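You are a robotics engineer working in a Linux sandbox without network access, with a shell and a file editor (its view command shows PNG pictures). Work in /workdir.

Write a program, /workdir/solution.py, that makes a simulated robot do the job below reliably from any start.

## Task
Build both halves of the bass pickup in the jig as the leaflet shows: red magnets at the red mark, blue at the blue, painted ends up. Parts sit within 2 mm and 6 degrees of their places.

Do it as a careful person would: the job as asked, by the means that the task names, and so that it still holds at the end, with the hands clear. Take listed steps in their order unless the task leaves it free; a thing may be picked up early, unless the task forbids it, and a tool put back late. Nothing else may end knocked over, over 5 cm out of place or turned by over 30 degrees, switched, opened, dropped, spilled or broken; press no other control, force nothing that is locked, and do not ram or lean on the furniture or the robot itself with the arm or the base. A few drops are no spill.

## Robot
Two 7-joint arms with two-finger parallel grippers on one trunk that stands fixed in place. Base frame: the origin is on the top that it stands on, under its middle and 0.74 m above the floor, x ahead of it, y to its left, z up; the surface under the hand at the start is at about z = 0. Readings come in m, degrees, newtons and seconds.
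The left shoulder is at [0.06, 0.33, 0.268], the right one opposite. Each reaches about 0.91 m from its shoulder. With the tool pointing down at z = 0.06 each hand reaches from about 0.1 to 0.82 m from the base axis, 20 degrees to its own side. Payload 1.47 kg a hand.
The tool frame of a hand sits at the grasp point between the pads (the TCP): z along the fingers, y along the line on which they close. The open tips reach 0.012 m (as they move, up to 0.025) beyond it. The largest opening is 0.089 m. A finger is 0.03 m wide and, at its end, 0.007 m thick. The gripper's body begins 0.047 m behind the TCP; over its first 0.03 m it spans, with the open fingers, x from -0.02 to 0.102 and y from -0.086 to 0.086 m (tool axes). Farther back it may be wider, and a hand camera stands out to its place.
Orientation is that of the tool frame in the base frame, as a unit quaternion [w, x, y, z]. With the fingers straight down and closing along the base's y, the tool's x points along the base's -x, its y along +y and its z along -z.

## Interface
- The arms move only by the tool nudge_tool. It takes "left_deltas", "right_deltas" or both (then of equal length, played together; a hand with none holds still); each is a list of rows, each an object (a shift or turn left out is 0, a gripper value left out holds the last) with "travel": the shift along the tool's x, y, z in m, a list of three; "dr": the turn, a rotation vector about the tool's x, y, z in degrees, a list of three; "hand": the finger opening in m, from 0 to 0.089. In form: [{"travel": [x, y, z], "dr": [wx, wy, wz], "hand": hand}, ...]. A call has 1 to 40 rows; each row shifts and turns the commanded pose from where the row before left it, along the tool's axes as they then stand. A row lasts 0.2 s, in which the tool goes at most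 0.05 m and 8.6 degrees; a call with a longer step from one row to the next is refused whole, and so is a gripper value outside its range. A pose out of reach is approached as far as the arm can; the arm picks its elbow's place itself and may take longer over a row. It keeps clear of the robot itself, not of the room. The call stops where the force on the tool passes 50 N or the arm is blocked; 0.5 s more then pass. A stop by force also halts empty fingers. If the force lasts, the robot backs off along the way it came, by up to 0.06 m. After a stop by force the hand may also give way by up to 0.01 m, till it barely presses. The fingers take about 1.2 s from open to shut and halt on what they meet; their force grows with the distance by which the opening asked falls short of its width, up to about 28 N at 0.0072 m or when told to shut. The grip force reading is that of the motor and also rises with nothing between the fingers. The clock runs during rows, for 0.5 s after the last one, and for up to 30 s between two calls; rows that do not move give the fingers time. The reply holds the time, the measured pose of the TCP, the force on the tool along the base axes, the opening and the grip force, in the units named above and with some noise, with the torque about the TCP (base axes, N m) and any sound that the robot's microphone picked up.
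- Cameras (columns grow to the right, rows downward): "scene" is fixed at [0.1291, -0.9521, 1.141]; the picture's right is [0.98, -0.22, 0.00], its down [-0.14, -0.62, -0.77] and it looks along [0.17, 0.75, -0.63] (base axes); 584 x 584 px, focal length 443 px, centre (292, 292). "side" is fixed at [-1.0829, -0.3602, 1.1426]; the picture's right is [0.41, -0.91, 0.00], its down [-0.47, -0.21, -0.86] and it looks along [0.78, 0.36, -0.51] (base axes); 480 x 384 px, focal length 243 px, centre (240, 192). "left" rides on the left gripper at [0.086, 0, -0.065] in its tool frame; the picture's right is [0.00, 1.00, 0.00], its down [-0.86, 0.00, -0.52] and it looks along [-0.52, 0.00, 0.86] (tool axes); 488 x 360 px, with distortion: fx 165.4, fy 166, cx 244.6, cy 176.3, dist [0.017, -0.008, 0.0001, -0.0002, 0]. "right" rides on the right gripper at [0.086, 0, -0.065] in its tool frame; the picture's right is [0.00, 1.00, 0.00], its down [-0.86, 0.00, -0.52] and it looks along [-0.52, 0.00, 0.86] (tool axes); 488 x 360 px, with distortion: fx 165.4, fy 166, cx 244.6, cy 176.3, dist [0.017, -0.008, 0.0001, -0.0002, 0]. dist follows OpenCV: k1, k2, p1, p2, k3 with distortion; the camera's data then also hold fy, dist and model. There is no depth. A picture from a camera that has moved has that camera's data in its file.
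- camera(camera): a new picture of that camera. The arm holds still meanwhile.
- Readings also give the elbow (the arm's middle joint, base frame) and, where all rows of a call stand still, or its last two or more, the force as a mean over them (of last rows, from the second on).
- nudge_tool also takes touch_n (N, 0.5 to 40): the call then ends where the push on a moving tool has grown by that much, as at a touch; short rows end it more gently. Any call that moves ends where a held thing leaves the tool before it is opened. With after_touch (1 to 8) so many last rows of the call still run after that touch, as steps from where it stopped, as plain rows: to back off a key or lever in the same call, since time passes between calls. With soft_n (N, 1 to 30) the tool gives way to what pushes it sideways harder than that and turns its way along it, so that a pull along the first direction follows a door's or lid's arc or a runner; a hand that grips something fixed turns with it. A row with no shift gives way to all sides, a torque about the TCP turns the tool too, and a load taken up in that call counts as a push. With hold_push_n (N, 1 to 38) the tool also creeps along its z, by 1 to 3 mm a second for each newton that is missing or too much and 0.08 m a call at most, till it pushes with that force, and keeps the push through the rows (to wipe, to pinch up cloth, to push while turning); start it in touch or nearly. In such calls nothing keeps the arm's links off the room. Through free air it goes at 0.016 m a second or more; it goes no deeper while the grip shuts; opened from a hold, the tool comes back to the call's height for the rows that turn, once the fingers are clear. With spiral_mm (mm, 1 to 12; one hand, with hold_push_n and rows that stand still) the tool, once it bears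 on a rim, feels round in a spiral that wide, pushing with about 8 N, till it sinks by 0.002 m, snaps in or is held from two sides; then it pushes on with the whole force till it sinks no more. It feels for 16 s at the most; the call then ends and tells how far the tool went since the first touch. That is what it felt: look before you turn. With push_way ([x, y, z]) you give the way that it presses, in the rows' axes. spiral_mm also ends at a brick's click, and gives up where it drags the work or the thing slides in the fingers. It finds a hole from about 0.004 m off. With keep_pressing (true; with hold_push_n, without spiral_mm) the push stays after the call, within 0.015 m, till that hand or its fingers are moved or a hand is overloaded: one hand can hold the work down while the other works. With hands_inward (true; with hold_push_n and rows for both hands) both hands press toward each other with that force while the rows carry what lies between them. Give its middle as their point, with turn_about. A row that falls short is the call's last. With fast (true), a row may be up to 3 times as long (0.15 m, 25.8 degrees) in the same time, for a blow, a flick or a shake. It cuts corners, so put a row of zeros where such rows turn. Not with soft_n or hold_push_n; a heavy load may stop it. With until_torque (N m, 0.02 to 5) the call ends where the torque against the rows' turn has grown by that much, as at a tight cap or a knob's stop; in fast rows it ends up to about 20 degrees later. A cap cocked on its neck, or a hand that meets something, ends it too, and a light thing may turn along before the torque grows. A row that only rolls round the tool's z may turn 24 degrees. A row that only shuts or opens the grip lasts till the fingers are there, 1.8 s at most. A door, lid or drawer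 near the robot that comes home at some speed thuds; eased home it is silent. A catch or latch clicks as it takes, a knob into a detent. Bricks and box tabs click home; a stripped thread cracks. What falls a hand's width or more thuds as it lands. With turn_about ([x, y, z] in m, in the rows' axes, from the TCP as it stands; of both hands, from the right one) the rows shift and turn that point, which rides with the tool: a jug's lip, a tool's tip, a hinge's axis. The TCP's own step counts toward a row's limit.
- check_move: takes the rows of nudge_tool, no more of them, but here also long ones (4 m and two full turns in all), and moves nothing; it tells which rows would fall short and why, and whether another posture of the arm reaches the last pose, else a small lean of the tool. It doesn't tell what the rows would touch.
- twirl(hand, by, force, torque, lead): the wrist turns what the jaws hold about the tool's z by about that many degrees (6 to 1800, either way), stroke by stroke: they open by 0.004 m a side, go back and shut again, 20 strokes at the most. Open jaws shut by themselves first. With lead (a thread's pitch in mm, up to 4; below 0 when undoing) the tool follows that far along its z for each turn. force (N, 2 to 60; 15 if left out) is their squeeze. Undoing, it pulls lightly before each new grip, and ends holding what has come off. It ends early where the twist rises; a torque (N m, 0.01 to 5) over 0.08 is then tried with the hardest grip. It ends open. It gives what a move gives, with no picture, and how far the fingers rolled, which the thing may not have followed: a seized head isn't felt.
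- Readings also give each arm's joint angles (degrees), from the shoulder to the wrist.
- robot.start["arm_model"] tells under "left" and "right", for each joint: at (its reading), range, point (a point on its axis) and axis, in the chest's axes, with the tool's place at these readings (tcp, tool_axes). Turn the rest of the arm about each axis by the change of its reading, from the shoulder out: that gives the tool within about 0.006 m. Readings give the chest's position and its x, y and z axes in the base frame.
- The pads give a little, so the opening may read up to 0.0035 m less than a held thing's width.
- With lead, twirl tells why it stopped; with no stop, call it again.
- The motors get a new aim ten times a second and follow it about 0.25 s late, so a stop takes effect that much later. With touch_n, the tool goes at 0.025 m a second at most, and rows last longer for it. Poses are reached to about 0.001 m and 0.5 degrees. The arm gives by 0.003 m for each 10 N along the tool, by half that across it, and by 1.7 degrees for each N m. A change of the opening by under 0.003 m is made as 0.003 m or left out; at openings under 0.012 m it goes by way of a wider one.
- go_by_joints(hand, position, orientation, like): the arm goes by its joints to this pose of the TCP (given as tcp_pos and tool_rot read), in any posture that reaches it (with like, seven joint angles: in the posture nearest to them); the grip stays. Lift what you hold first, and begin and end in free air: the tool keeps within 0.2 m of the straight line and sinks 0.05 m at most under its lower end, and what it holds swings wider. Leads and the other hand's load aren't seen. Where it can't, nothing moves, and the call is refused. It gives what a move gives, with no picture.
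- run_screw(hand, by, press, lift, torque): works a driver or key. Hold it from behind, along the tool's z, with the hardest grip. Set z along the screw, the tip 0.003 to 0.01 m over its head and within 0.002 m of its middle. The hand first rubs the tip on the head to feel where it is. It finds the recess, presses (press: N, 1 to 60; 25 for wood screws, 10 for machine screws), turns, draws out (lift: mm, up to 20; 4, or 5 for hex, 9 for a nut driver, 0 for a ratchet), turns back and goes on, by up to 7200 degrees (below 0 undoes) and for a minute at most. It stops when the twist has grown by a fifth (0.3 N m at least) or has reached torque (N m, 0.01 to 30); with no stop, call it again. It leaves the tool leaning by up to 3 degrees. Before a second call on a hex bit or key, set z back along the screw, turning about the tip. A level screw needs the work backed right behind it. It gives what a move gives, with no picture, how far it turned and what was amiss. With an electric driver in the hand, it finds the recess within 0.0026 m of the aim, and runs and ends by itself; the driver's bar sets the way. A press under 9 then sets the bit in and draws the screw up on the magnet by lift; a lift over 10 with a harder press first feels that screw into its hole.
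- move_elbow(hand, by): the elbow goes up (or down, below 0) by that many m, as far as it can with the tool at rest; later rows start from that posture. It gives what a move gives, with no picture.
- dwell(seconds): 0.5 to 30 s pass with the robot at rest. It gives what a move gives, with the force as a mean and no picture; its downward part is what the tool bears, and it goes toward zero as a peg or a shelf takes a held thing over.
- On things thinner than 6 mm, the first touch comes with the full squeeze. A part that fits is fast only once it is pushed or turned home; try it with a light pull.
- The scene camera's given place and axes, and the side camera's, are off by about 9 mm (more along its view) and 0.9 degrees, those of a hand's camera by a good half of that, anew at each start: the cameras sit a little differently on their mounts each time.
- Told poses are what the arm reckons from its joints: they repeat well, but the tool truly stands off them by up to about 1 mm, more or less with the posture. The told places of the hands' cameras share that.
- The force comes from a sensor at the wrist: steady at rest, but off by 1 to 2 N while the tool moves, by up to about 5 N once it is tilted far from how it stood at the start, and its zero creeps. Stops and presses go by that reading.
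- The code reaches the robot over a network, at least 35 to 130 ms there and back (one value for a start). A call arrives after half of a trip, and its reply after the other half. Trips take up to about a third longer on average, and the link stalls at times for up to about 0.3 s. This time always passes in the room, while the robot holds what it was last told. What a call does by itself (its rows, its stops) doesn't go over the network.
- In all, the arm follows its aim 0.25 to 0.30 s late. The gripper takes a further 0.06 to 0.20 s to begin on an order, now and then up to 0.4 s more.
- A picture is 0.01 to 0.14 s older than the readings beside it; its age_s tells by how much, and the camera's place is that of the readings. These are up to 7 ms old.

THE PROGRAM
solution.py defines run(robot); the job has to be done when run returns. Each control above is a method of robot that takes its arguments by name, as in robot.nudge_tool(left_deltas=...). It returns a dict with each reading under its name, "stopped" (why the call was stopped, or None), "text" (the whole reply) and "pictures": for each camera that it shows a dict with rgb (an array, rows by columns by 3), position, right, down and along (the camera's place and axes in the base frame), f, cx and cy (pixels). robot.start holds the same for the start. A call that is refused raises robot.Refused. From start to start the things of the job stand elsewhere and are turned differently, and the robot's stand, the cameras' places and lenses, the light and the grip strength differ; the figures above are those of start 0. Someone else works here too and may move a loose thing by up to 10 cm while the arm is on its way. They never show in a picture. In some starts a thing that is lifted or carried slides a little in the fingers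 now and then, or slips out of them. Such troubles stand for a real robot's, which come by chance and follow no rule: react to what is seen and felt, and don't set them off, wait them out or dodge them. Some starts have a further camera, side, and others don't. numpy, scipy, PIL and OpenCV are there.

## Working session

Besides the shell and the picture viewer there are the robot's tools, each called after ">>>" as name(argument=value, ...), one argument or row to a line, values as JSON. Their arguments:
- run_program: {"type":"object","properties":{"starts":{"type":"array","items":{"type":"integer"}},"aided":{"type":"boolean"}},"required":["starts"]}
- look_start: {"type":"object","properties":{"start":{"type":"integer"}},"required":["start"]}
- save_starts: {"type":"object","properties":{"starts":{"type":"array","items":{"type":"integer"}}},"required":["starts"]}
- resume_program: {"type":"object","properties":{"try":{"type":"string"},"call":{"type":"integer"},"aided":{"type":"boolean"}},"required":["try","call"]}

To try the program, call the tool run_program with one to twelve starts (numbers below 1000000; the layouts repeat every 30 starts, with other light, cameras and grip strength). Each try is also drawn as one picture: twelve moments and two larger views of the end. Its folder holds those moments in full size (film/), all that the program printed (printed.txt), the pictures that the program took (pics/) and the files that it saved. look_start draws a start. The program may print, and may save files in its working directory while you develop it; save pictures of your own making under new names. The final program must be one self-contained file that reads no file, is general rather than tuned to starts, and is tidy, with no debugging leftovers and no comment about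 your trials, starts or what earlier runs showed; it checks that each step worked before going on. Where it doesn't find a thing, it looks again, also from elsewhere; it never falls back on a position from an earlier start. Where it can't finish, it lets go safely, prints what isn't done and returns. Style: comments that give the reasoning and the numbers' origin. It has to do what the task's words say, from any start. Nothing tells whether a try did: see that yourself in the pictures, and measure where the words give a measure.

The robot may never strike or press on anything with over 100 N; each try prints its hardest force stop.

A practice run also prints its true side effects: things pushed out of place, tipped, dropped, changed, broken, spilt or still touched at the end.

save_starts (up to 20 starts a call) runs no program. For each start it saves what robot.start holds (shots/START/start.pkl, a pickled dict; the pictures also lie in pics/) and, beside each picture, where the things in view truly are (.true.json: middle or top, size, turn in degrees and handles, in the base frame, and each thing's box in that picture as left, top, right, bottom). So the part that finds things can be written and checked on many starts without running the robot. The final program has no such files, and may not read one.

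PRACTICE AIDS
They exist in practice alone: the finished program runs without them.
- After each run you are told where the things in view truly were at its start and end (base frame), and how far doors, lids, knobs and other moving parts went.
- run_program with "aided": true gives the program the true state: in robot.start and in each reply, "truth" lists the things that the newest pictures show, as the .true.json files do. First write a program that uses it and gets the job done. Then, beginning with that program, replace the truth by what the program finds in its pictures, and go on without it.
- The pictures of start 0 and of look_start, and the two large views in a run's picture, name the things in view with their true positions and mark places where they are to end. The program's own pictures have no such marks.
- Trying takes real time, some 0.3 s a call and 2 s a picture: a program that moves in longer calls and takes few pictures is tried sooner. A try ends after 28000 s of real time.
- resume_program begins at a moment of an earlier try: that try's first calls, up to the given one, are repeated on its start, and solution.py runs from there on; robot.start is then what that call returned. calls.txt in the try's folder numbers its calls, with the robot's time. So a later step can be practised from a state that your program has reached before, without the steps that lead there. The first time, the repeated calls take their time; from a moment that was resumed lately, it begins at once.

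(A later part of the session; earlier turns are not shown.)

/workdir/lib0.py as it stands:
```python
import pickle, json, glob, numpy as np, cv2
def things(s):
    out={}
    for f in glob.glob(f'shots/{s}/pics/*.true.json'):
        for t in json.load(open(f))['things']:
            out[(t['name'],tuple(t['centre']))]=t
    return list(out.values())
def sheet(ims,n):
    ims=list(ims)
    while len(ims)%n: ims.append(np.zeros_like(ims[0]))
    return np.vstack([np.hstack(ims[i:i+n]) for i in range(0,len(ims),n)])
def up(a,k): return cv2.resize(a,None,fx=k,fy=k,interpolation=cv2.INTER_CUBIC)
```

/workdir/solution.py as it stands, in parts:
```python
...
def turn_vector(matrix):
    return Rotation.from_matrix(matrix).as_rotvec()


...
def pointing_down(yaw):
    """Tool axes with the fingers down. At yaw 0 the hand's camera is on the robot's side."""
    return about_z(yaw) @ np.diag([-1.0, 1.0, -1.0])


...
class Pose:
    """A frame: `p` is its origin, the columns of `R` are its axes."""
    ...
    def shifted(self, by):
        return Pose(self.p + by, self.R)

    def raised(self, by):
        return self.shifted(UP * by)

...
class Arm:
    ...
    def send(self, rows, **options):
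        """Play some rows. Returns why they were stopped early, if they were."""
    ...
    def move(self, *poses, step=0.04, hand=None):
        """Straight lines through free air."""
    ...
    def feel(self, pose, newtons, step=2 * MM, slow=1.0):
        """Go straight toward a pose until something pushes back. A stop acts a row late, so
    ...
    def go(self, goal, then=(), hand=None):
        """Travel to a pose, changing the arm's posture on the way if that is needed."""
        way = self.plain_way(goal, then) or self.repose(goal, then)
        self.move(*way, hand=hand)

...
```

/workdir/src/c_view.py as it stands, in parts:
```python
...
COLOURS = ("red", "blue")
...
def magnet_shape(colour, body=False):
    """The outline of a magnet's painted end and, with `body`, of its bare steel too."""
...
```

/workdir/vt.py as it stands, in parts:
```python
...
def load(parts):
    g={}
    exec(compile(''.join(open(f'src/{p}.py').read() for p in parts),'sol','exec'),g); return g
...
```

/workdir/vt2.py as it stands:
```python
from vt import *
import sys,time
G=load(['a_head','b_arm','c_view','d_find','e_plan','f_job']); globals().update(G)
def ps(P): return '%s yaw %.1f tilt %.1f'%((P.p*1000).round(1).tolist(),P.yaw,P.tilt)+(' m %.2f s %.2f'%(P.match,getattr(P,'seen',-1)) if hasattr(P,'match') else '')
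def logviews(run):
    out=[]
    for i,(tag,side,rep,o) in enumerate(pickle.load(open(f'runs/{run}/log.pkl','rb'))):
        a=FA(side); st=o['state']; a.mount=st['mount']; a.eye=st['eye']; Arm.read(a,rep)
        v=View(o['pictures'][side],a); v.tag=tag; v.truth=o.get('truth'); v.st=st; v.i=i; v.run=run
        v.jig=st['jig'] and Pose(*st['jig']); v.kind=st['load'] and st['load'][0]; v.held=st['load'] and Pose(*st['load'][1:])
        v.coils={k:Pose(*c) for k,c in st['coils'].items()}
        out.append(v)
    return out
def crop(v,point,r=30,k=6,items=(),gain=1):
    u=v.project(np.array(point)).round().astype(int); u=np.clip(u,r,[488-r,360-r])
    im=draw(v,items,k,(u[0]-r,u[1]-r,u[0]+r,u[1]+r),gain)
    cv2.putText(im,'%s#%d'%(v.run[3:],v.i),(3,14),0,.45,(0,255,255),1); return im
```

```bash
cd /workdir; paste <(cut -c1-85 runs/017_start0/dbg.txt) <(cut -c1-85 runs/017_start19/dbg.txt) | sed 's/  */ /g'
```

```text
arrive ([-0.7, -0.4, -1.0], [0.33, 0.09, 0.13]) [ 38.2 10.5 27.6 124.6 -6.8 46.5 	arrive ([-0.4, -0.1, 0.0], [0.22, 0.06, 0.02]) [ 6.520e+01 9.200e+00 -1.000e-01 1.2
dwell ([-0.6, 0.0, -0.5], [0.22, 0.06, 0.13])	 -8.500e+01]
dwell ([-0.6, -0.1, -0.5], [0.22, 0.06, 0.13])	dwell ([-0.2, 0.0, 0.5], [0.08, 0.14, 0.02])
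dwell ([-0.5, 0.0, -0.5], [0.22, 0.06, 0.13])	dwell ([-0.2, 0.0, 0.4], [0.11, 0.03, 0.02])
dwell ([-0.6, -0.1, -0.5], [0.22, 0.06, 0.13])	dwell ([-0.2, 0.0, 0.4], [0.11, 0.03, 0.02])
ax 0 1 [0.4 0. 0. ] at [ 0.3 -0.1 -0.5] [0.22, 0.06, 0.13]	dwell ([-0.2, 0.0, 0.4], [0.11, 0.03, 0.02])
ax 0 1 [0.8 0. 0. ] at [ 0.2 -0.2 -0.5] [0.22, 0.06, 0.13]	ax 0 1 [0.4 0. 0. ] at [-0.2 0. 0.4] [0.11, 0.03, 0.02]
ax 0 1 [1.2 0. 0. ] at [ 1.6 0.6 -0.6] [0.22, 0.06, 0.13]	ax 0 1 [0.8 0. 0. ] at [ 0.8 -0.2 0.4] [0.08, 0.14, 0.02]
ax 0 1 [1.6 0. 0. ] at [ 1.5 0.6 -0.6] [0.22, 0.06, 0.13]	ax 0 1 [1.2 0. 0. ] at [ 0.7 -0.2 0.4] [0.11, 0.03, 0.02]
ax 0 1 [2. 0. 0.] at [ 1.5 0.6 -0.6] [0.22, 0.06, 0.13]	ax 0 1 [1.6 0. 0. ] at [1.3 0.6 0.4] [0.11, 0.03, 0.02]
ax 0 1 [2.4 0. 0. ] at [ 2.6 0.4 -0.5] [0.22, 0.06, 0.13]	ax 0 1 [2. 0. 0.] at [2.5 0.1 0.5] [0.08, 0.14, 0.02]
ax 0 -1 [2. 0. 0.] at [ 2.5 0.3 -0.4] [0.22, 0.06, 0.13]	ax 0 1 [2.4 0. 0. ] at [2.4 0.1 0.5] [0.11, 0.03, 0.02]
ax 0 -1 [1.6 0. 0. ] at [ 1.2 0.4 -0.5] [0.22, 0.06, 0.13]	ax 0 -1 [2. 0. 0.] at [2.4 0. 0.5] [0.08, 0.14, 0.02]
ax 0 -1 [1.2 0. 0. ] at [ 1.3 0.4 -0.5] [0.22, 0.06, 0.13]	ax 0 -1 [1.6 0. 0. ] at [2.4 0. 0.5] [0.08, 0.14, 0.02]
ax 0 -1 [0.8 0. 0. ] at [ 0.2 -0.2 -0.6] [0.22, 0.06, 0.13]	ax 0 -1 [1.2 0. 0. ] at [ 0.8 -0.2 0.3] [0.08, 0.14, 0.02]
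ax 0 -1 [0.4 0. 0. ] at [ 0.3 -0.2 -0.6] [0.22, 0.06, 0.13]	ax 0 -1 [0.8 0. 0. ] at [ 0.9 -0.2 0.2] [0.11, 0.03, 0.02]
ax 0 -1 [0. 0. 0.] at [ 0.3 -0.2 -0.6] [0.22, 0.06, 0.13]	ax 0 -1 [0.4 0. 0. ] at [0. 0.5 0.2] [0.08, 0.14, 0.02]
ax 0 -1 [-0.4 0. 0. ] at [-0.9 0. -0.4] [0.22, 0.06, 0.13]	ax 0 -1 [0. 0. 0.] at [0. 0.5 0.3] [0.08, 0.14, 0.02]
ax 0 -1 [-0.8 0. 0. ] at [-0.7 0. -0.4] [0.22, 0.06, 0.13]	ax 0 -1 [-0.4 0. 0. ] at [0. 0.5 0.3] [0.11, 0.03, 0.02]
ax 0 -1 [-1.2 0. 0. ] at [-0.8 0. -0.4] [0.22, 0.06, 0.13]	ax 0 -1 [-0.8 0. 0. ] at [0. 0.5 0.3] [0.11, 0.03, 0.02]
ax 1 1 [0. 0.4 0. ] at [ 0.7 0.8 -0.8] [0.22, 0.06, 0.13]	ax 0 -1 [-1.2 0. 0. ] at [-1.4 -0.1 0.1] [0.11, 0.03, 0.02]
ax 1 1 [0. 0.8 0. ] at [ 0.6 0.7 -0.8] [0.22, 0.06, 0.13]	ax 1 1 [0. 0.4 0. ] at [-0.1 0.3 0. ] [0.11, 0.03, 0.02]
ax 1 1 [0. 1.2 0. ] at [ 0.6 0.7 -0.8] [0.22, 0.06, 0.13]	ax 1 1 [0. 0.8 0. ] at [-0.1 0.3 0. ] [0.11, 0.03, 0.02]
ax 1 1 [0. 1.6 0. ] at [ 0. 2.1 -0.8] [0.22, 0.06, 0.13]	ax 1 1 [0. 1.2 0. ] at [0.4 1.5 0. ] [0.08, 0.14, 0.02]
ax 1 1 [0. 2. 0.] at [ 0. 1.9 -0.8] [0.22, 0.06, 0.13]	ax 1 1 [0. 1.6 0. ] at [0.3 1.4 0. ] [0.08, 0.14, 0.02]
ax 1 1 [0. 2.4 0. ] at [ 0. 2. -0.8] [0.22, 0.06, 0.13]	ax 1 1 [0. 2. 0.] at [0.3 1.4 0. ] [0.11, 0.03, 0.02]
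ax 1 -1 [0. 2. 0.] at [ 0. 2. -0.8] [0.22, 0.06, 0.13]	ax 1 1 [0. 2.4 0. ] at [ 0. 2.5 -0.1] [0.11, 0.03, 0.02]
ax 1 -1 [0. 1.6 0. ] at [ 0. 2. -0.8] [0.22, 0.06, 0.13]	ax 1 -1 [0. 2. 0.] at [0.1 2.4 0. ] [0.11, 0.03, 0.02]
ax 1 -1 [0. 1.2 0. ] at [ 0. 2. -0.8] [0.22, 0.06, 0.13]	ax 1 -1 [0. 1.6 0. ] at [0.4 0.9 0.1] [0.08, 0.14, 0.02]
ax 1 -1 [0. 0.8 0. ] at [-0.5 0.8 -0.7] [0.22, 0.06, 0.13]	ax 1 -1 [0. 1.2 0. ] at [0.4 1.1 0.1] [0.11, 0.03, 0.02]
ax 1 -1 [0. 0.4 0. ] at [-0.4 0.9 -0.8] [0.22, 0.06, 0.13]	ax 1 -1 [0. 0.8 0. ] at [0.4 1. 0.1] [0.11, 0.03, 0.02]
ax 1 -1 [0. 0. 0.] at [ 0.5 -0.2 -0.7] [0.22, 0.06, 0.13]	ax 1 -1 [0. 0.4 0. ] at [-0.2 0.2 -0.1] [0.11, 0.03, 0.02]
ax 1 -1 [ 0. -0.4 0. ] at [ 0.1 0.3 -0.6] [0.22, 0.06, 0.13]	ax 1 -1 [0. 0. 0.] at [-0.1 0.3 -0.2] [0.11, 0.03, 0.02]
ax 1 -1 [ 0. -0.8 0. ] at [-0.3 -0.7 -0.8] [0.22, 0.06, 0.13]	ax 1 -1 [ 0. -0.4 0. ] at [-0.1 0.3 -0.2] [0.08, 0.14, 0.02]
ax 1 -1 [ 0. -1.2 0. ] at [-0.2 -0.7 -0.8] [0.22, 0.06, 0.13]	ax 1 -1 [ 0. -0.8 0. ] at [ 0.3 -1.2 0. ] [0.08, 0.14, 0.02]
ax 2 1 [0. 0. 0.4] at [0.1 0.1 0.5] [0.22, 0.06, 0.13]	ax 1 -1 [ 0. -1.2 0. ] at [ 0.3 -1.2 -0.1] [0.11, 0.03, 0.02]
ax 2 1 [0. 0. 0.8] at [0.1 0.2 0.3] [0.22, 0.06, 0.13]	ax 2 1 [0. 0. 0.4] at [0.2 0.3 0.7] [0.08, 0.14, 0.02]
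ax 2 1 [0. 0. 1.2] at [0.3 0.3 1.3] [0.22, 0.06, 0.13]	ax 2 1 [0. 0. 0.8] at [0.2 0.4 0.5] [0.11, 0.03, 0.02]
ax 2 1 [0. 0. 1.6] at [0.3 0.3 1.2] [0.22, 0.06, 0.13]	ax 2 1 [0. 0. 1.2] at [-0.1 0.2 1.9] [0.08, 0.14, 0.02]
ax 2 1 [0. 0. 2.] at [0.3 0.4 1.2] [0.22, 0.06, 0.13]	ax 2 1 [0. 0. 1.6] at [-0.1 0.3 1.8] [0.11, 0.03, 0.02]
ax 2 1 [0. 0. 2.4] at [0.2 0.3 2.3] [0.22, 0.06, 0.13]	ax 2 1 [0. 0. 2.] at [-0.2 0.3 1.8] [0.11, 0.03, 0.02]
ax 2 -1 [0. 0. 2.] at [0.2 0.3 2.2] [0.22, 0.06, 0.13]	ax 2 1 [0. 0. 2.4] at [0. 0.4 2.8] [0.08, 0.14, 0.02]
ax 2 -1 [0. 0. 1.6] at [0.3 0.3 0.9] [0.22, 0.06, 0.13]	ax 2 -1 [0. 0. 2.] at [-0.1 0.4 2.6] [0.11, 0.03, 0.02]
ax 2 -1 [0. 0. 1.2] at [0.3 0.2 1.1] [0.22, 0.06, 0.13]	ax 2 -1 [0. 0. 1.6] at [-0.3 0.3 1.7] [0.11, 0.03, 0.02]
ax 2 -1 [0. 0. 0.8] at [ 0.3 0.1 -0.1] [0.22, 0.06, 0.13]	ax 2 -1 [0. 0. 1.2] at [-0.2 0.2 1.8] [0.11, 0.03, 0.02]
ax 2 -1 [0. 0. 0.4] at [0.3 0. 0. ] [0.22, 0.06, 0.13]	ax 2 -1 [0. 0. 0.8] at [-0.1 0.3 0.7] [0.11, 0.03, 0.02]
ax 2 -1 [0. 0. 0.] at [0.3 0. 0. ] [0.22, 0.06, 0.13]	ax 2 -1 [0. 0. 0.4] at [-0.1 0.3 0.8] [0.11, 0.03, 0.02]
ax 2 -1 [ 0. 0. -0.4] at [ 0.3 0.4 -1.1] [0.22, 0.06, 0.13]	ax 2 -1 [0. 0. 0.] at [0. 0.2 0.8] [0.11, 0.03, 0.02]
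ax 2 -1 [ 0. 0. -0.8] at [ 0.3 0.3 -0.9] [0.22, 0.06, 0.13]	ax 2 -1 [ 0. 0. -0.4] at [ 0. 0.4 -0.7] [0.11, 0.03, 0.02]
ax 2 -1 [ 0. 0. -1.2] at [ 0.3 0.4 -2.1] [0.22, 0.06, 0.13]	ax 2 -1 [ 0. 0. -0.8] at [ 0. 0.3 -0.6] [0.11, 0.03, 0.02]
from (1, 0) ([-0.2, 0.9, -0.7], [0.22, 0.06, 0.13])	ax 2 -1 [ 0. 0. -1.2] at [ 0. 0.3 -0.6] [0.11, 0.03, 0.02]
 down ([0.0, 0.8, -0.1], [0.33, 0.09, 0.13])	from (1, 0) ([0.1, 0.5, 0.5], [0.11, 0.03, 0.02])
 down ([0.0, 0.4, -0.2], [0.22, 0.06, 0.13])	 down ([0.1, 0.5, 0.4], [0.11, 0.03, 0.02])
 down ([-0.1, 0.5, -0.6], [0.22, 0.06, 0.13])	 down ([0.3, 0.3, 0.5], [0.08, 0.14, 0.02])
 down ([0.0, 0.3, -1.0], [0.33, 0.09, 0.13])	 down ([0.3, 0.6, 0.0], [0.08, 0.14, 0.13])
 up ([0.0, 0.8, -0.7], [0.14, -0.08, 0.13])	 down ([0.2, 0.1, 0.0], [0.08, 0.14, 0.02])
from (0, 1) ([0.2, 0.7, -0.7], [0.22, 0.06, 0.13])	 up ([-0.1, 0.8, 0.2], [0.08, 0.14, 0.02])
 down ([0.3, 0.3, -0.9], [0.33, 0.09, 0.13])	from (0, 1) ([0.4, -0.1, 0.2], [0.08, 0.14, 0.02])
 down ([0.6, 0.0, 0.0], [0.14, -0.08, 0.13])	 down ([0.3, -0.1, 0.2], [0.08, 0.14, 0.02])
 down ([0.2, 0.5, -0.4], [0.22, 0.06, 0.13])	 down ([-0.4, 0.4, -0.4], [0.08, 0.14, 0.02])
 down ([0.0, 0.9, -0.3], [0.33, 0.09, 0.13])	 down ([-0.1, 0.2, 0.1], [0.08, 0.14, 0.02])
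 up ([-0.3, 0.0, 0.1], [0.14, -0.08, 0.13])	 down ([0.0, 0.5, 0.5], [0.08, 0.14, 0.02])
from (-1, 0) ([0.7, 0.0, -0.4], [0.22, 0.06, 0.13])	 up ([0.2, -0.1, 0.2], [-0.03, 0.11, 0.02])
 down ([-0.4, 1.1, -0.9], [0.22, 0.06, 0.13])	from (-1, 0) ([0.1, 0.0, -0.2], [0.08, 0.14, 0.13])
 down ([0.4, -0.2, -0.8], [0.22, 0.06, 0.13])	 down ([0.1, 0.0, 0.7], [0.08, 0.14, 0.02])
 down ([-0.1, 1.0, -0.7], [0.22, 0.06, 0.13])	 down ([0.2, 0.1, 0.3], [0.08, 0.14, 0.02])
 down ([0.0, 0.4, -1.0], [0.33, 0.09, 0.13])	 down ([0.0, 0.4, -0.3], [0.08, 0.14, 0.02])
 up ([0.3, 0.6, -0.3], [0.14, -0.08, 0.13])	 down ([0.0, 0.1, 0.3], [0.08, 0.14, 0.02])
from (0, -1) ([0.1, 0.0, -0.4], [0.22, 0.06, 0.13])	 up ([0.2, 0.1, 0.1], [0.08, 0.14, 0.13])
 down ([-0.1, 0.8, -1.1], [0.33, 0.09, 0.13])	from (0, -1) ([0.5, 0.3, 0.1], [0.08, 0.14, 0.02])
 down ([0.3, 0.3, -0.3], [0.22, 0.06, 0.13])	 down ([0.6, 0.1, 0.1], [0.08, 0.14, 0.02])
 down ([0.1, 0.2, -0.6], [0.22, 0.06, 0.13])	 down ([0.4, 0.4, -0.3], [0.08, 0.14, 0.02])
 down ([0.1, 0.2, -0.9], [0.33, 0.09, 0.13])	 down ([0.1, 0.5, 0.3], [0.22, 0.06, 0.02])
 up ([-0.5, 0.2, -0.3], [0.14, -0.08, 0.13])	 down ([0.3, 0.1, 0.4], [0.08, 0.14, 0.02])
dither (1, 0) ([-0.3, 0.7, -0.2], [0.22, 0.06, 0.13])	 up ([-0.4, 0.0, 0.4], [0.11, 0.03, 0.02])
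 feel ([-0.2, 0.8, 0.1], [0.22, 0.06, 0.13])	dither (1, 0) ([0.1, -0.2, 0.3], [0.08, 0.14, 0.02])
dither (0, 1) ([-0.3, 0.2, -0.5], [0.22, 0.06, 0.13])	 feel ([-0.3, -0.4, 0.2], [0.11, 0.03, 0.02])
 feel ([-0.3, 0.1, 0.1], [0.22, 0.06, 0.13])	dither (0, 1) ([0.0, -0.2, 0.7], [0.08, 0.14, 0.02])
dither (-1, 0) ([-0.4, 0.2, -0.5], [0.22, 0.06, 0.13])	 feel ([-0.8, 0.2, 0.3], [0.11, 0.03, 0.02])
 feel ([-0.3, 0.2, 0.4], [0.22, 0.06, 0.13])	dither (-1, 0) ([-0.4, -0.6, 0.4], [0.11, 0.03, 0.02])
	 feel ([-0.6, 0.4, 1.3], [0.11, 0.03, 0.02])
```

```bash
cd /workdir; cat > ex8.py <<'EOF'

import pickle
def run(robot):
    arm=Arm(robot,'left'); L=[]
    P=Pose([0.26,-0.10,0.12],pointing_down(0))
    def rec(tag): L.append((tag,(arm.aim.p-P.p)*1000,(arm.pose.p-P.p)*1000,np.degrees(turn_vector(arm.pose.R@arm.aim.R.T)),arm.joints))
    arm.go(P); rec('arrive'); arm.send([{}]); rec('still')
    rng=np.random.default_rng(1)
    for i in range(40):
        arm.move(arm.aim.shifted([0.00015,0,0])); rec('x')
    for i in range(6):
        arm.move(P.raised(0.003)); rec('up'); arm.move(P); rec('down'); arm.send([{}]); rec('still')
    for i in range(24):
        arm.move(P.shifted(rng.uniform(-0.002,0.002,3))); rec('rnd')
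    for i in range(6):
        arm.move(P.raised(0.003)); rec('up'); arm.feel(P,4,step=0.0005); rec('feel')
    for i in range(6):
        arm.send([{'dr':[0,0,1]},{'dr':[0,0,-1]}]); rec('wiggle')
    pickle.dump(L,open('log.pkl','wb'))
EOF
cat src/{a_head,b_arm,c_view}.py ex8.py > solution.py
```

```text
(no output)
```

>>> run_program(
  starts=[19],
  aided=true,
)

```text
start 19: the program ran to its end; ended at 98 s after 103 calls; force stops 0; side effects: none; picture: runs/018_start19/film.png
truly, at the start (base frame, m): pickup jig middle [0.274, -0.042, 0.012], turned 93.0 degrees; brass base plate middle [0.259, 0.23, 0.017], turned -87.0 degrees; wound coil middle [0.316, 0.286, 0.014], turned 82.0 degrees; pickup cover middle [0.393, 0.27, 0.014], turned 7.0 degrees; north pole magnet middle [0.284, -0.202, 0.022], turned -90.0 degrees; north pole magnet middle [0.284, -0.234, 0.022], turned -90.0 degrees; north pole magnet middle [0.336, -0.266, 0.022], turned -90.0 degrees; north pole magnet middle [0.336, -0.298, 0.022], turned -90.0 degrees; brass base plate middle [0.259, 0.14, 0.017], turned -92.0 degrees; wound coil middle [0.33, 0.108, 0.016], turned -119.0 degrees; pickup cover middle [0.387, 0.14, 0.015], turned -96.0 degrees; south pole magnet middle [0.363, -0.235, 0.01], turned 16.0 degrees; south pole magnet middle [0.336, -0.234, 0.022], turned -90.0 degrees; south pole magnet middle [0.284, -0.266, 0.022], turned -90.0 degrees; south pole magnet middle [0.284, -0.298, 0.022], turned -90.0 degrees; pickup leaflet middle [0.539, 0.01, 0.133], turned -88.0 degrees
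truly, at the end (base frame, m): pickup jig middle [0.274, -0.042, 0.012], turned 93.0 degrees; brass base plate middle [0.259, 0.23, 0.017], turned -87.0 degrees; wound coil middle [0.316, 0.286, 0.014], turned 82.0 degrees; pickup cover middle [0.393, 0.27, 0.014], turned 7.0 degrees; north pole magnet middle [0.284, -0.202, 0.022], turned -90.0 degrees; north pole magnet middle [0.284, -0.234, 0.022], turned -90.0 degrees; north pole magnet middle [0.336, -0.266, 0.022], turned -90.0 degrees; north pole magnet middle [0.336, -0.298, 0.022], turned -90.0 degrees; brass base plate middle [0.259, 0.14, 0.017], turned -92.0 degrees; wound coil middle [0.33, 0.108, 0.016], turned -119.0 degrees; pickup cover middle [0.387, 0.14, 0.015], turned -96.0 degrees; south pole magnet middle [0.363, -0.235, 0.01], turned 16.0 degrees; south pole magnet middle [0.336, -0.234, 0.022], turned -90.0 degrees; south pole magnet middle [0.284, -0.266, 0.022], turned -90.0 degrees; south pole magnet middle [0.284, -0.298, 0.022], turned -90.0 degrees; magnet stand middle [0.31, -0.25, 0.009], turned -90.0 degrees
```

```bash
cd /workdir; python3 -c "
import pickle,numpy as np
np.set_printoptions(suppress=True,precision=2,linewidth=200)
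for t,a,p,r,j in pickle.load(open('runs/018_start19/log.pkl','rb')): print(t,a,p,p-a if t=='rnd' else '',r, j if t=='x' else '')
" | sed 's/  */ /g'
```

```text
arrive [0. 0. 0.] [-0.2 0. 0.4] [0.11 0.11 0. ] 
still [0. 0. 0.] [0.1 0.5 0.3] [0. 0.11 0. ] 
x [0.15 0. 0. ] [0.1 0.4 0.4] [0. 0.11 0. ] [ 68.3 9. -3.4 124.9 0.8 46.1 -115.6]
x [0.3 0. 0. ] [0.1 0.4 0.3] [0. 0.11 0. ] [ 68.3 9. -3.4 125. 0.8 46.1 -115.6]
x [0.45 0. 0. ] [0.1 0.4 0.3] [0. 0.11 0. ] [ 68.3 9. -3.4 125. 0.8 46.1 -115.6]
x [0.6 0. 0. ] [0.1 0.4 0.4] [0. 0.11 0. ] [ 68.3 9. -3.4 125. 0.8 46.1 -115.6]
x [0.75 0. 0. ] [0.1 0.4 0.4] [0. 0.11 0. ] [ 68.3 9. -3.4 125. 0.8 46.1 -115.6]
x [0.9 0. 0. ] [0.1 0.4 0.4] [0. 0.11 0. ] [ 68.3 9. -3.4 125. 0.8 46.1 -115.6]
x [1.05 0. 0. ] [1.2 0.1 0.5] [0. 0.11 0. ] [ 68.2 9.2 -3.4 124.8 0.8 46.2 -115.7]
x [1.2 0. 0. ] [1.1 0.1 0.5] [0. 0.11 0. ] [ 68.2 9.2 -3.4 124.8 0.8 46.1 -115.6]
x [1.35 0. 0. ] [1.1 0.1 0.5] [0. 0.11 0. ] [ 68.2 9.1 -3.4 124.8 0.8 46.1 -115.6]
x [1.5 0. 0. ] [1.1 0.1 0.5] [0. 0.11 0. ] [ 68.2 9.1 -3.4 124.8 0.8 46.1 -115.6]
x [1.65 0. 0. ] [1. 0.1 0.5] [0. 0.11 0. ] [ 68.2 9.2 -3.4 124.8 0.8 46.1 -115.6]
x [1.8 0. 0. ] [1.1 0.1 0.5] [0. 0.11 0. ] [ 68.2 9.2 -3.4 124.8 0.8 46.1 -115.6]
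x [1.95 0. 0. ] [1.1 0.1 0.5] [0. 0.11 0. ] [ 68.2 9.2 -3.4 124.8 0.8 46.1 -115.6]
x [2.1 0. 0. ] [1.1 0.1 0.5] [0. 0.11 0. ] [ 68.2 9.2 -3.4 124.8 0.8 46.1 -115.6]
x [2.25 0. 0. ] [1. 0.1 0.5] [0. 0.11 0. ] [ 68.2 9.2 -3.4 124.8 0.8 46.1 -115.6]
x [2.4 0. 0. ] [1.1 0.1 0.5] [0. 0.11 0. ] [ 68.2 9.2 -3.4 124.8 0.8 46.1 -115.6]
x [2.55 0. 0. ] [1.1 0.1 0.5] [0. 0.11 0. ] [ 68.2 9.2 -3.4 124.8 0.8 46.1 -115.6]
x [2.7 0. 0. ] [1.1 0.1 0.5] [0. 0.11 0. ] [ 68.2 9.2 -3.4 124.8 0.8 46.1 -115.6]
x [2.85 0. 0. ] [ 1.8 -0.7 0.4] [0. 0.11 0. ] [ 68.2 9.3 -3.4 124.6 0.8 46.2 -115.7]
x [3. 0. 0.] [ 1.8 -0.7 0.3] [0. 0.11 0. ] [ 68.2 9.3 -3.4 124.6 0.8 46.2 -115.7]
x [3.15 0. 0. ] [ 1.8 -0.7 0.4] [0. 0.11 0. ] [ 68.2 9.3 -3.4 124.6 0.8 46.2 -115.7]
x [3.3 0. 0. ] [2.6 0.2 0.4] [0. 0.11 0. ] [ 68.1 9.2 -3.4 124.7 0.8 46.1 -115.8]
x [3.45 0. 0. ] [2.5 0.1 0.4] [0. 0.11 0. ] [ 68.1 9.2 -3.4 124.7 0.8 46.1 -115.8]
x [3.6 0. 0. ] [2.5 0.2 0.4] [0. 0.11 0. ] [ 68.1 9.2 -3.4 124.7 0.8 46.1 -115.8]
x [3.75 0. 0. ] [2.5 0.1 0.4] [0. 0.11 0. ] [ 68.1 9.2 -3.4 124.7 0.8 46.1 -115.8]
x [3.9 0. 0. ] [2.5 0.2 0.4] [0. 0.11 0. ] [ 68.1 9.2 -3.4 124.7 0.8 46.1 -115.8]
x [4.05 0. 0. ] [2.5 0.2 0.4] [0. 0.11 0. ] [ 68.1 9.2 -3.4 124.7 0.8 46.1 -115.8]
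x [4.2 0. 0. ] [2.5 0.2 0.4] [0. 0.11 0. ] [ 68.1 9.2 -3.4 124.7 0.8 46.1 -115.8]
x [4.35 0. 0. ] [2.5 0.2 0.4] [0. 0.11 0. ] [ 68.1 9.2 -3.4 124.7 0.8 46.1 -115.8]
x [4.5 0. 0. ] [2.5 0.1 0.4] [0. 0.11 0. ] [ 68.1 9.2 -3.4 124.7 0.8 46.1 -115.8]
x [4.65 0. 0. ] [ 3.5 -0.2 0.1] [0. 0.11 0. ] [ 68. 9.4 -3.4 124.5 0.8 46.2 -115.9]
x [4.8 0. 0. ] [ 3.4 -0.2 0.1] [0. 0.11 0. ] [ 68. 9.3 -3.4 124.5 0.8 46.2 -115.9]
x [4.95 0. 0. ] [ 3.4 -0.2 0.1] [0. 0.11 0. ] [ 68. 9.3 -3.4 124.5 0.8 46.2 -115.9]
x [5.1 0. 0. ] [ 3.4 -0.2 0.1] [0. 0.11 0. ] [ 68. 9.3 -3.4 124.5 0.8 46.2 -115.9]
x [5.25 0. 0. ] [ 3.4 -0.2 0.1] [0. 0.11 0. ] [ 68. 9.3 -3.4 124.5 0.8 46.2 -115.9]
x [5.4 0. 0. ] [ 3.4 -0.2 0.1] [0. 0.11 0. ] [ 68. 9.3 -3.4 124.5 0.8 46.2 -115.9]
x [5.55 0. 0. ] [ 3.4 -0.2 0.1] [0. 0.11 0. ] [ 68. 9.3 -3.4 124.5 0.8 46.2 -115.9]
x [5.7 0. 0. ] [ 3.4 -0.2 0.1] [0. 0.11 0. ] [ 68. 9.3 -3.4 124.5 0.8 46.2 -115.9]
x [5.85 0. 0. ] [ 3.4 -0.2 0.1] [0. 0.11 0. ] [ 68. 9.3 -3.4 124.5 0.8 46.2 -115.9]
x [6. 0. 0.] [ 3.4 -0.2 0.1] [0. 0.11 0. ] [ 68. 9.3 -3.4 124.5 0.8 46.2 -115.9]
up [0. 0. 3.] [-1.6 0.4 3.6] [0. 0. 0.] 
down [0. 0. 0.] [-1.5 0.5 -0.1] [0.11 0.11 0. ] 
still [0. 0. 0.] [-1.4 0.3 0.3] [0. 0.11 0. ] 
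up [0. 0. 3.] [-1.4 0. 3.6] [0. 0. 0.] 
down [0. 0. 0.] [-2.4 0.8 -0.4] [0.11 0.11 0. ] 
still [0. 0. 0.] [-2.3 0.6 0.1] [0. 0.11 0. ] 
up [0. 0. 3.] [-1.6 -0.9 3.2] [0. 0. 0.] 
down [0. 0. 0.] [-1.6 0.2 -0.4] [0.11 0.11 0. ] 
still [0. 0. 0.] [-1.5 0. 0. ] [0. 0.11 0. ] 
up [0. 0. 3.] [-2.1 -0.4 3.5] [0. 0. 0.] 
down [0. 0. 0.] [-2.3 -0.3 0. ] [0.11 0.11 0. ] 
still [0. 0. 0.] [-2.2 -0.4 0.4] [0. 0.11 0. ] 
up [0. 0. 3.] [-2. -0.5 3.7] [0. 0. 0.] 
down [0. 0. 0.] [-2.1 0. -0.2] [0. 0.11 0. ] 
still [0. 0. 0.] [-2.1 0. -0.1] [0. 0.11 0. ] 
up [0. 0. 3.] [-2.1 -0.3 3.4] [0. 0. 0.] 
down [0. 0. 0.] [-2.1 -0.4 0.3] [0. 0.11 0. ] 
still [0. 0. 0.] [-2.2 -0.1 0.4] [0. 0.11 0. ] 
rnd [ 0.05 1.8 -1.42] [-2.5 1.9 -0.7] [-2.55 0.1 0.72] [0. 0.11 0. ] 
rnd [ 1.79 -0.75 -0.31] [-0.4 -0.9 0.4] [-2.19 -0.15 0.71] [0. 0.11 0. ] 
rnd [ 1.31 -0.36 0.2 ] [-0.5 -0.7 0.2] [-1.81 -0.34 0. ] [0. 0.11 0. ] 
rnd [-1.89 1.01 0.15] [-4.6 1.2 -0.1] [-2.71 0.19 -0.25] [0. 0. 0.] 
rnd [-0.68 1.15 -0.79] [-3.2 1.4 -0.3] [-2.52 0.25 0.49] [0. 0.11 0. ] 
rnd [-0.19 -1.46 -0.39] [-2.2 -1.7 0.1] [-2.01 -0.24 0.49] [0. 0.11 0. ] 
rnd [-1.19 -0.95 1. ] [-3.6 -1.2 0.7] [-2.41 -0.25 -0.3 ] [0. 0.11 0. ] 
rnd [-0.88 -0.06 1.92] [-3. 0. 1.7] [-2.12 0.06 -0.22] [0. 0.11 0. ] 
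rnd [1.85 0.9 0.16] [-1. 1.3 0.6] [-2.85 0.4 0.44] [0. 0.11 0. ] 
rnd [-0.89 -1.36 1.88] [-3.4 -1.5 2.5] [-2.51 -0.14 0.62] [0. 0.11 0. ] 
rnd [ 0.06 -1.54 0.49] [-1.8 -1.1 1.2] [-1.86 0.44 0.71] [0. 0.11 0. ] 
rnd [1.11 0.45 1.67] [-0.7 0.9 2.3] [-1.81 0.45 0.63] [0. 0.11 0. ] 
rnd [-1.84 0.11 -0.16] [-4. -0.1 -0.1] [-2.16 -0.21 0.06] [0.11 0.11 0. ] 
rnd [-1.75 0.57 1.41] [-4. 1.4 2. ] [-2.25 0.83 0.59] [0. 0.11 0. ] 
rnd [ 0.37 -0.96 1.36] [-1.1 -0.6 1.7] [-1.47 0.36 0.34] [0. 0.11 0. ] 
rnd [0.04 0.04 1.01] [-2.1 0. 1.8] [-2.14 -0.04 0.79] [0. 0.11 0. ] 
rnd [-1.41 1.28 0.73] [-3.6 2.1 0.4] [-2.19 0.82 -0.33] [0. 0.11 0. ] 
rnd [ 1.15 -1.23 1.21] [-0.9 -1.1 2. ] [-2.05 0.13 0.79] [0. 0.11 0. ] 
rnd [-1.23 -1.67 1.42] [-2.8 -1.4 1.7] [-1.57 0.27 0.28] [0. 0.11 0. ] 
rnd [ 1.45 1.51 -0.11] [-0.6 1.7 0.3] [-2.05 0.19 0.41] [0. 0.11 0. ] 
rnd [-0.9 -1.97 0.58] [-2.3 -1.9 1.1] [-1.4 0.07 0.52] [0. 0. 0.] 
rnd [ 0.88 1.34 -0.87] [-0.8 1.3 -0.3] [-1.68 -0.04 0.57] [0. 0.11 0. ] 
rnd [-1.14 0.56 1.22] [-3. 0.1 1.7] [-1.86 -0.46 0.48] [0. 0. 0.] 
rnd [ 1.85 -1.4 -0.07] [ 0. -1.3 0.8] [-1.85 0.1 0.87] [0. 0.11 0. ] 
up [0. 0. 3.] [-2.3 -0.2 3.9] [0. 0. 0.] 
feel [0. 0. 0.] [-2.1 0.1 0. ] [0. 0.11 0. ] 
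up [0. 0. 3.] [-2.1 0.1 3.7] [0. 0. 0.] 
feel [0. 0. 0.] [-2. 0.2 1. ] [0. 0.11 0. ] 
up [0. 0. 3.] [-2. 0. 4.6] [0. 0. 0.] 
feel [0. 0. 0.] [-2.2 0.5 0.4] [0. 0.11 0. ] 
up [0. 0. 3.] [-2. 0.2 4. ] [0. 0. 0.] 
feel [0. 0. 0.] [-1.8 0.1 1.7] [0. 0.11 0. ] 
up [0. 0. 3.] [-2. -0.2 3.9] [0. 0. 0.] 
feel [0. 0. 0.] [-1.8 0.1 1.5] [0. 0.11 0. ] 
up [0. 0. 3.] [-1.9 0.3 4.1] [0. 0. 0.] 
feel [0. 0. 0.] [-1.8 0.2 1.9] [0. 0.11 0. ] 
wiggle [0. 0. 0.] [-1.8 0.1 2. ] [0. 0.11 0.11] 
wiggle [0. 0. 0.] [-1.8 0.1 1.9] [ 0. 0.11 -0.11] 
wiggle [0. 0. 0.] [-1.8 0.1 1.9] [ 0. 0.11 -0.11] 
wiggle [0. 0. 0.] [-1.8 0.1 1.8] [0. 0.11 0. ] 
wiggle [0. 0. 0.] [-1.8 0.1 1.7] [0. 0.11 0. ] 
wiggle [0. 0. 0.] [-1.8 0. 1.7] [0. 0.11 0. ] 
```

```bash
cd /workdir; cat vt.py; cat > t6.py <<'EOF'
from vt2 import *
ims=[]
for run in ('016_start19','016_start21','016_start10'):
    for v in logviews(run):
        if v.tag=='seat' and v.kind in COLOURS:
            P=v.tool@v.held
            ims.append(crop(v,P([0,0,-0.012]),r=24,k=5,gain=1.5))
print(len(ims))
cv2.imwrite('v/a.png',sheet(ims[:24],6))
EOF
python3 t6.py
```

```text
from lib0 import *
import types
import numpy as np
np.set_printoptions(suppress=True,linewidth=200,precision=3)
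def load(parts):
    g={}
    exec(compile(''.join(open(f'src/{p}.py').read() for p in parts),'sol','exec'),g); return g
class FA:
    def __init__(s,side): s.side=side; s.mount=np.zeros(6); s.eye=np.array([.086,0,-.065])
def views(path,g,arms=None):
    arms=arms or {a:FA(a) for a in('left','right')}; out=[]
    for tag,side,rep,o in pickle.load(open(path,'rb')):
        g['Arm'].read(arms[side],rep); v=g['View'](o['pictures'][side],arms[side]); v.tag=tag; v.truth=o.get('truth'); out.append(v)
    return out,arms
def ortho(v,pose,w,h,res=0.00025):
    x=np.arange(-w/2,w/2,res); y=np.arange(h/2,-h/2,-res); X,Y=np.meshgrid(x,y)
    P=pose(np.stack([X,Y,0*X],-1)); return np.clip(v.sample(v.project(P)),0,255).astype(np.uint8)[...,::-1].copy()
def draw(v,items,k=4,box=None,gain=1):
    im=up(np.clip(v.rgb*gain,0,255).astype(np.uint8)[...,::-1],k)
    for pose,shape in items:
        o=shape(pose.inv()(v.camera().p)); P=pose(o[:,:3]); vis=v.sees(P)
        for u,s in zip(v.project(P),vis):
            cv2.circle(im,tuple(np.round(((u+.5)*k-.5)*8).astype(int)),8,(0,255,0) if s else (255,0,255),-1,cv2.LINE_AA,3)
    if box is not None: im=im[box[1]*k:box[3]*k,box[0]*k:box[2]*k]
    return im
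18
```

View /workdir/v/a.png

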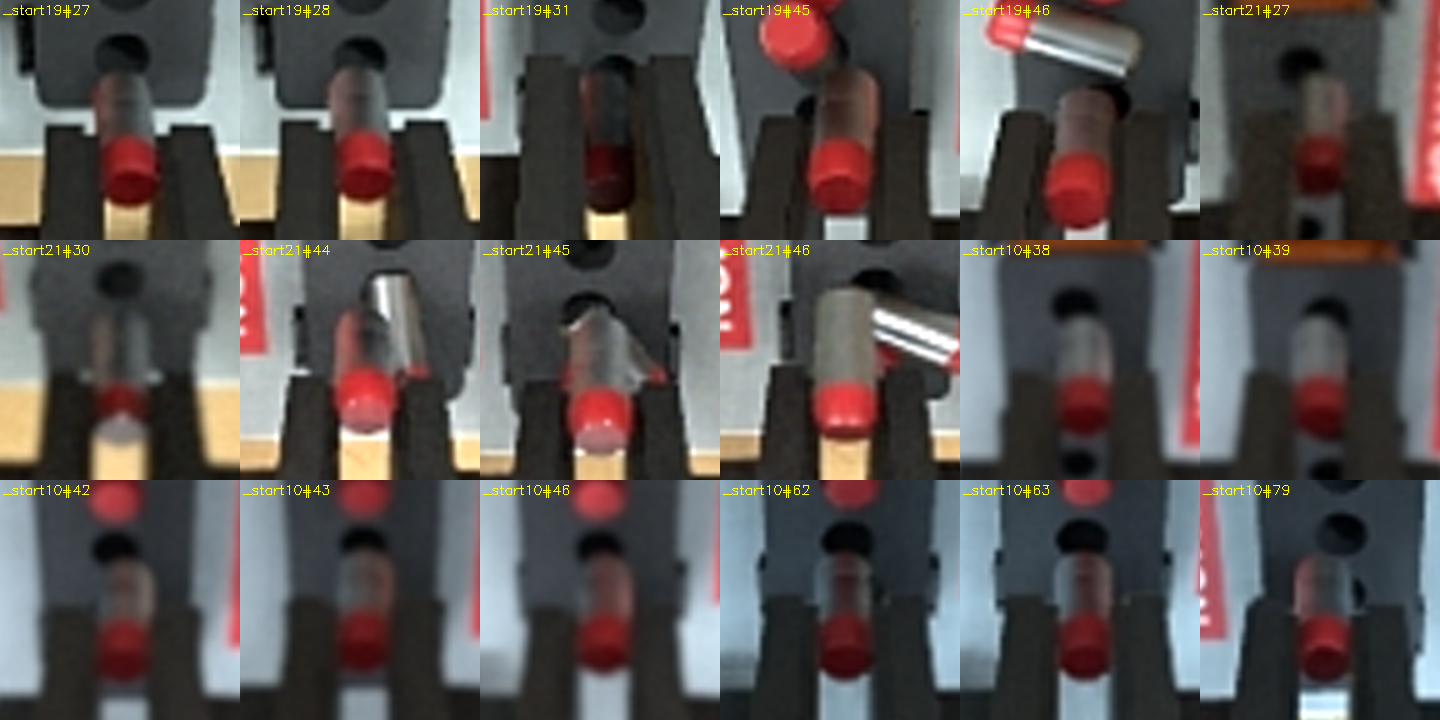

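```bash
cd /workdir; cat > t6.py <<'EOF'
from vt2 import *
ims=[]
for run,ids in (('016_start19',(27,45)),('016_start21',(27,44)),('016_start10',(38,42,62,79))):
    V=logviews(run)
    for i in ids:
        v=V[i]; P=v.tool@v.held
        ims.append(crop(v,P([0,0,-0.010]),r=18,k=10,gain=1.7,items=[(P,magnet_shape(v.kind,True))]))
        print(run,i,ps(v.held),v.arm.mount[:3]*1000)
cv2.imwrite('v/a.png',sheet(ims,4))
EOF
python3 t6.py; grep -A14 "PLAN a red" runs/016_start10/dbg.txt | cut -c1-150 | grep -v "look #\|jig\|coil r" | head -70
```

```text
016_start19 27 [11.2, 0.0, 16.5] yaw 180.0 tilt 0.0 [-5.764  0.637  8.821]
016_start19 45 [12.5, 0.0, 11.8] yaw 180.0 tilt 0.0 [ 7.366 -1.206  6.052]
016_start21 27 [9.7, 0.0, 15.0] yaw 180.0 tilt 0.0 [-2.145  2.679 -3.038]
016_start21 44 [13.5, 0.0, 16.3] yaw 180.0 tilt 0.0 [-0.014  1.717  1.103]
016_start10 38 [10.7, 0.0, 17.7] yaw 180.0 tilt 0.0 [ 2.625  0.966 -4.35 ]
016_start10 42 [10.4, 0.0, 16.5] yaw 180.0 tilt 0.0 [ 2.625  0.966 -4.35 ]
016_start10 62 [10.1, 0.0, 15.9] yaw 180.0 tilt 0.0 [-0.546  0.193  3.125]
016_start10 79 [11.2, 0.0, 17.1] yaw 180.0 tilt 0.0 [-0.546  0.193  3.125]
PLAN a red magnet at the red mark  right red cost 0.4 drawback 0.0 [335.1, -299.0, 32.0] yaw 150.0 tilt 0.0 real 621
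    part [335.3, -297.6, 32.0] yaw 150.0 tilt 0.0 m 1.00 s 1.00 TRUE d [-0.7, 0.4, -0.0] yaw -90.0 tilt 0
    feel False short [-0.3, 1.0, -1.6] p [325.5, -293.1, 49.7] f [0.5, -0.8, -0.1] w 17.7
    grip p [325.7, -293.1, 49.8] f [0.7, -0.6, -0.1] w 8.2 28.2
    held [10.7, 0.0, 17.7] yaw 180.0 tilt 0.0
  done take
    load [10.5, 0.9, 17.5] yaw 180.0 tilt 0.0 m 1.00 TRUE d [-1.1, -0.1, -0.6] yaw -122.0 tilt 2
    settle miss [0.6, 0.1, 0.4] 0.30
    feel True short [-0.2, 0.5, -7.1] p [319.5, -84.2, 74.1] f [0.3, -0.7, 0.2] w 8.2
    load [10.4, 1.1, 17.4] yaw 180.0 tilt 0.0 m 0.95 TRUE d [-1.5, -0.1, 0.8] yaw -123.0 tilt 2
--
PLAN a red magnet at the red mark  right red cost 0.7 drawback 0.0 [283.4, -203.0, 32.0] yaw 120.0 tilt 0.0 real 687
    part [283.4, -201.8, 32.0] yaw 120.0 tilt 0.0 m 0.96 s 1.00 TRUE d [-0.6, 0.2, -0.0] yaw -90.0 tilt 0
    feel False short [0.0, 0.7, -0.4] p [277.6, -193.1, 48.5] f [0.5, -0.9, -0.1] w 17.7
    grip p [277.6, -193.1, 48.4] f [0.4, -0.9, -0.1] w 8.2 28.4
    held [10.4, 0.0, 16.5] yaw 180.0 tilt 0.0
  done take
    load [8.0, 0.1, 18.2] yaw 180.0 tilt 0.0 m 0.96 TRUE d [-2.1, 1.9, -2.3] yaw -92.0 tilt 1
    settle miss [0.3, -0.2, -0.4] -0.19
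    feel True short [-0.0, 0.9, -3.4] p [314.1, -75.6, 72.3] f [0.4, -0.9, 0.5] w 8.2
    load [9.2, 0.8, 16.7] yaw 180.0 tilt 0.0 m 0.95 TRUE d [-1.4, 0.8, 0.1] yaw -91.0 tilt 1
--
PLAN a red magnet at the red mark  right red cost 0.7 drawback 0.0 [283.4, -235.3, 32.0] yaw 120.0 tilt 0.0 real 748
    part [283.0, -233.7, 32.0] yaw 120.0 tilt 0.0 m 0.96 s 1.00 TRUE d [0.0, 0.3, -0.0] yaw -90.0 tilt 0
    feel False short [-0.5, 1.1, -0.4] p [276.6, -224.7, 48.5] f [0.7, -1.0, 0.1] w 17.7
    grip p [276.5, -224.7, 48.5] f [0.6, -1.0, 0.2] w 8.2 28.2
    held [11.0, 0.0, 16.5] yaw 180.0 tilt 0.0
  done take
    load [6.6, 0.2, 21.5] yaw 180.0 tilt 0.0 m 1.00 TRUE d [-2.5, 3.8, -4.3] yaw -92.0 tilt 1
    settle miss [-0.0, 0.1, 0.4] 0.11
    feel False short [-0.1, 0.8, 0.1] p [309.5, -66.1, 72.8] f [0.3, -1.0, 1.0] w 8.2
    grip p [309.6, -66.0, 72.8] f [0.5, -0.9, 0.0] w 15.0 0.0
--
PLAN a red magnet at the red mark ASIDE left red cost 0.3 drawback 0.0 [305.7, -57.6, 40.0] yaw -61.3 tilt 90.0 real 893
    part [306.5, -58.8, 40.0] yaw -60.3 tilt 90.0 m 0.69 s 1.00 TRUE d [0.3, -0.6, -0.0] yaw -152.0 tilt 90
    feel True short [0.9, -1.4, -1.5] p [307.9, -58.5, 61.1] f [0.1, 0.4, 0.7] w 17.7
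    grip p [308.5, -57.4, 61.2] f [0.1, 0.2, 0.4] w 7.5 27.3
    held [-0.4, 0.0, 21.1] yaw 180.0 tilt 90.0
  done take
    feel True short [0.5, -2.3, -4.1] p [262.0, -0.1, 43.2] f [0.0, 0.5, 0.9] w 7.5
    grip p [262.1, -0.2, 43.4] f [0.4, 0.3, 1.5] w 14.3 0.1
  done put_aside
PLAN a red magnet at the red mark  left red cost 0.2 drawback 0.0 [334.0, -266.3, 32.0] yaw 150.0 tilt 0.0 real 951
    REPOSE left
    part [335.4, -266.5, 32.0] yaw 150.0 tilt 0.0 m 1.00 s 1.00 TRUE d [0.4, -0.5, -0.0] yaw -90.0 tilt 0
    feel False short [0.4, 0.4, 0.2] p [326.4, -261.7, 47.9] f [0.0, -0.1, 0.5] w 17.7
    grip p [326.4, -261.6, 48.0] f [0.0, 0.1, 0.4] w 8.2 27.4
    held [10.1, 0.0, 15.9] yaw 180.0 tilt 0.0
  done take
    load [8.1, 0.0, 18.7] yaw 180.0 tilt 0.0 m 0.27 TRUE d [-1.2, 1.4, -3.1] yaw -121.0 tilt 1
    settle miss [-0.6, 0.3, 0.9] -0.30
    feel True short [0.2, -0.7, -2.3] p [309.2, -65.1, 71.9] f [0.0, 0.3, 0.8] w 8.2
--
PLAN a red magnet at the red mark  right red cost 14.2 drawback 0.0 [304.6, -58.8, 40.0] yaw -60.6 tilt 90.0 real 1112
    part [306.6, -59.0, 40.0] yaw -61.6 tilt 90.0 m 0.90 s 1.00 TRUE d [0.4, -0.8, -0.0] yaw -152.0 tilt 90
    feel True short [1.4, 0.1, -2.0] p [318.9, -81.5, 61.6] f [0.6, -1.0, 0.6] w 18.4
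    grip p [318.4, -81.8, 61.7] f [0.6, -1.3, 0.0] w 8.2 27.9
    held [25.5, 0.0, 21.6] yaw 0.0 tilt 90.0
  done take
    feel False short [-0.6, -0.7, -1.0] p [278.1, 36.6, 124.7] f [0.1, 0.5, 0.5] w 18.0
    grip p [278.5, 36.6, 124.6] f [2.3, 0.2, 0.7] w 7.5 27.8
    held [11.2, 0.0, 17.1] yaw 180.0 tilt 0.0
    grip p [278.9, 1.5, 100.1] f [0.9, -1.6, 0.1] w 18.0 0.1
  done hand_over
--
PLAN a red magnet at the red mark  left red cost 0.2 drawback 0.0 [261.2, 1.6, 22.0] yaw -61.4 tilt 90.0 real 1320
    part [261.8, 1.0, 22.0] yaw -62.0 tilt 90.0 m 0.98 s 1.00 TRUE d [0.4, 0.1, -0.0] yaw -152.0 tilt 90
    feel True short [0.9, -1.9, -9.2] p [272.1, -23.1, 50.8] f [-0.1, 0.5, 1.0] w 17.7
  !! close_on the fingers met something on their way to a red part
  !! take the fingers met something on their way to a red part
```

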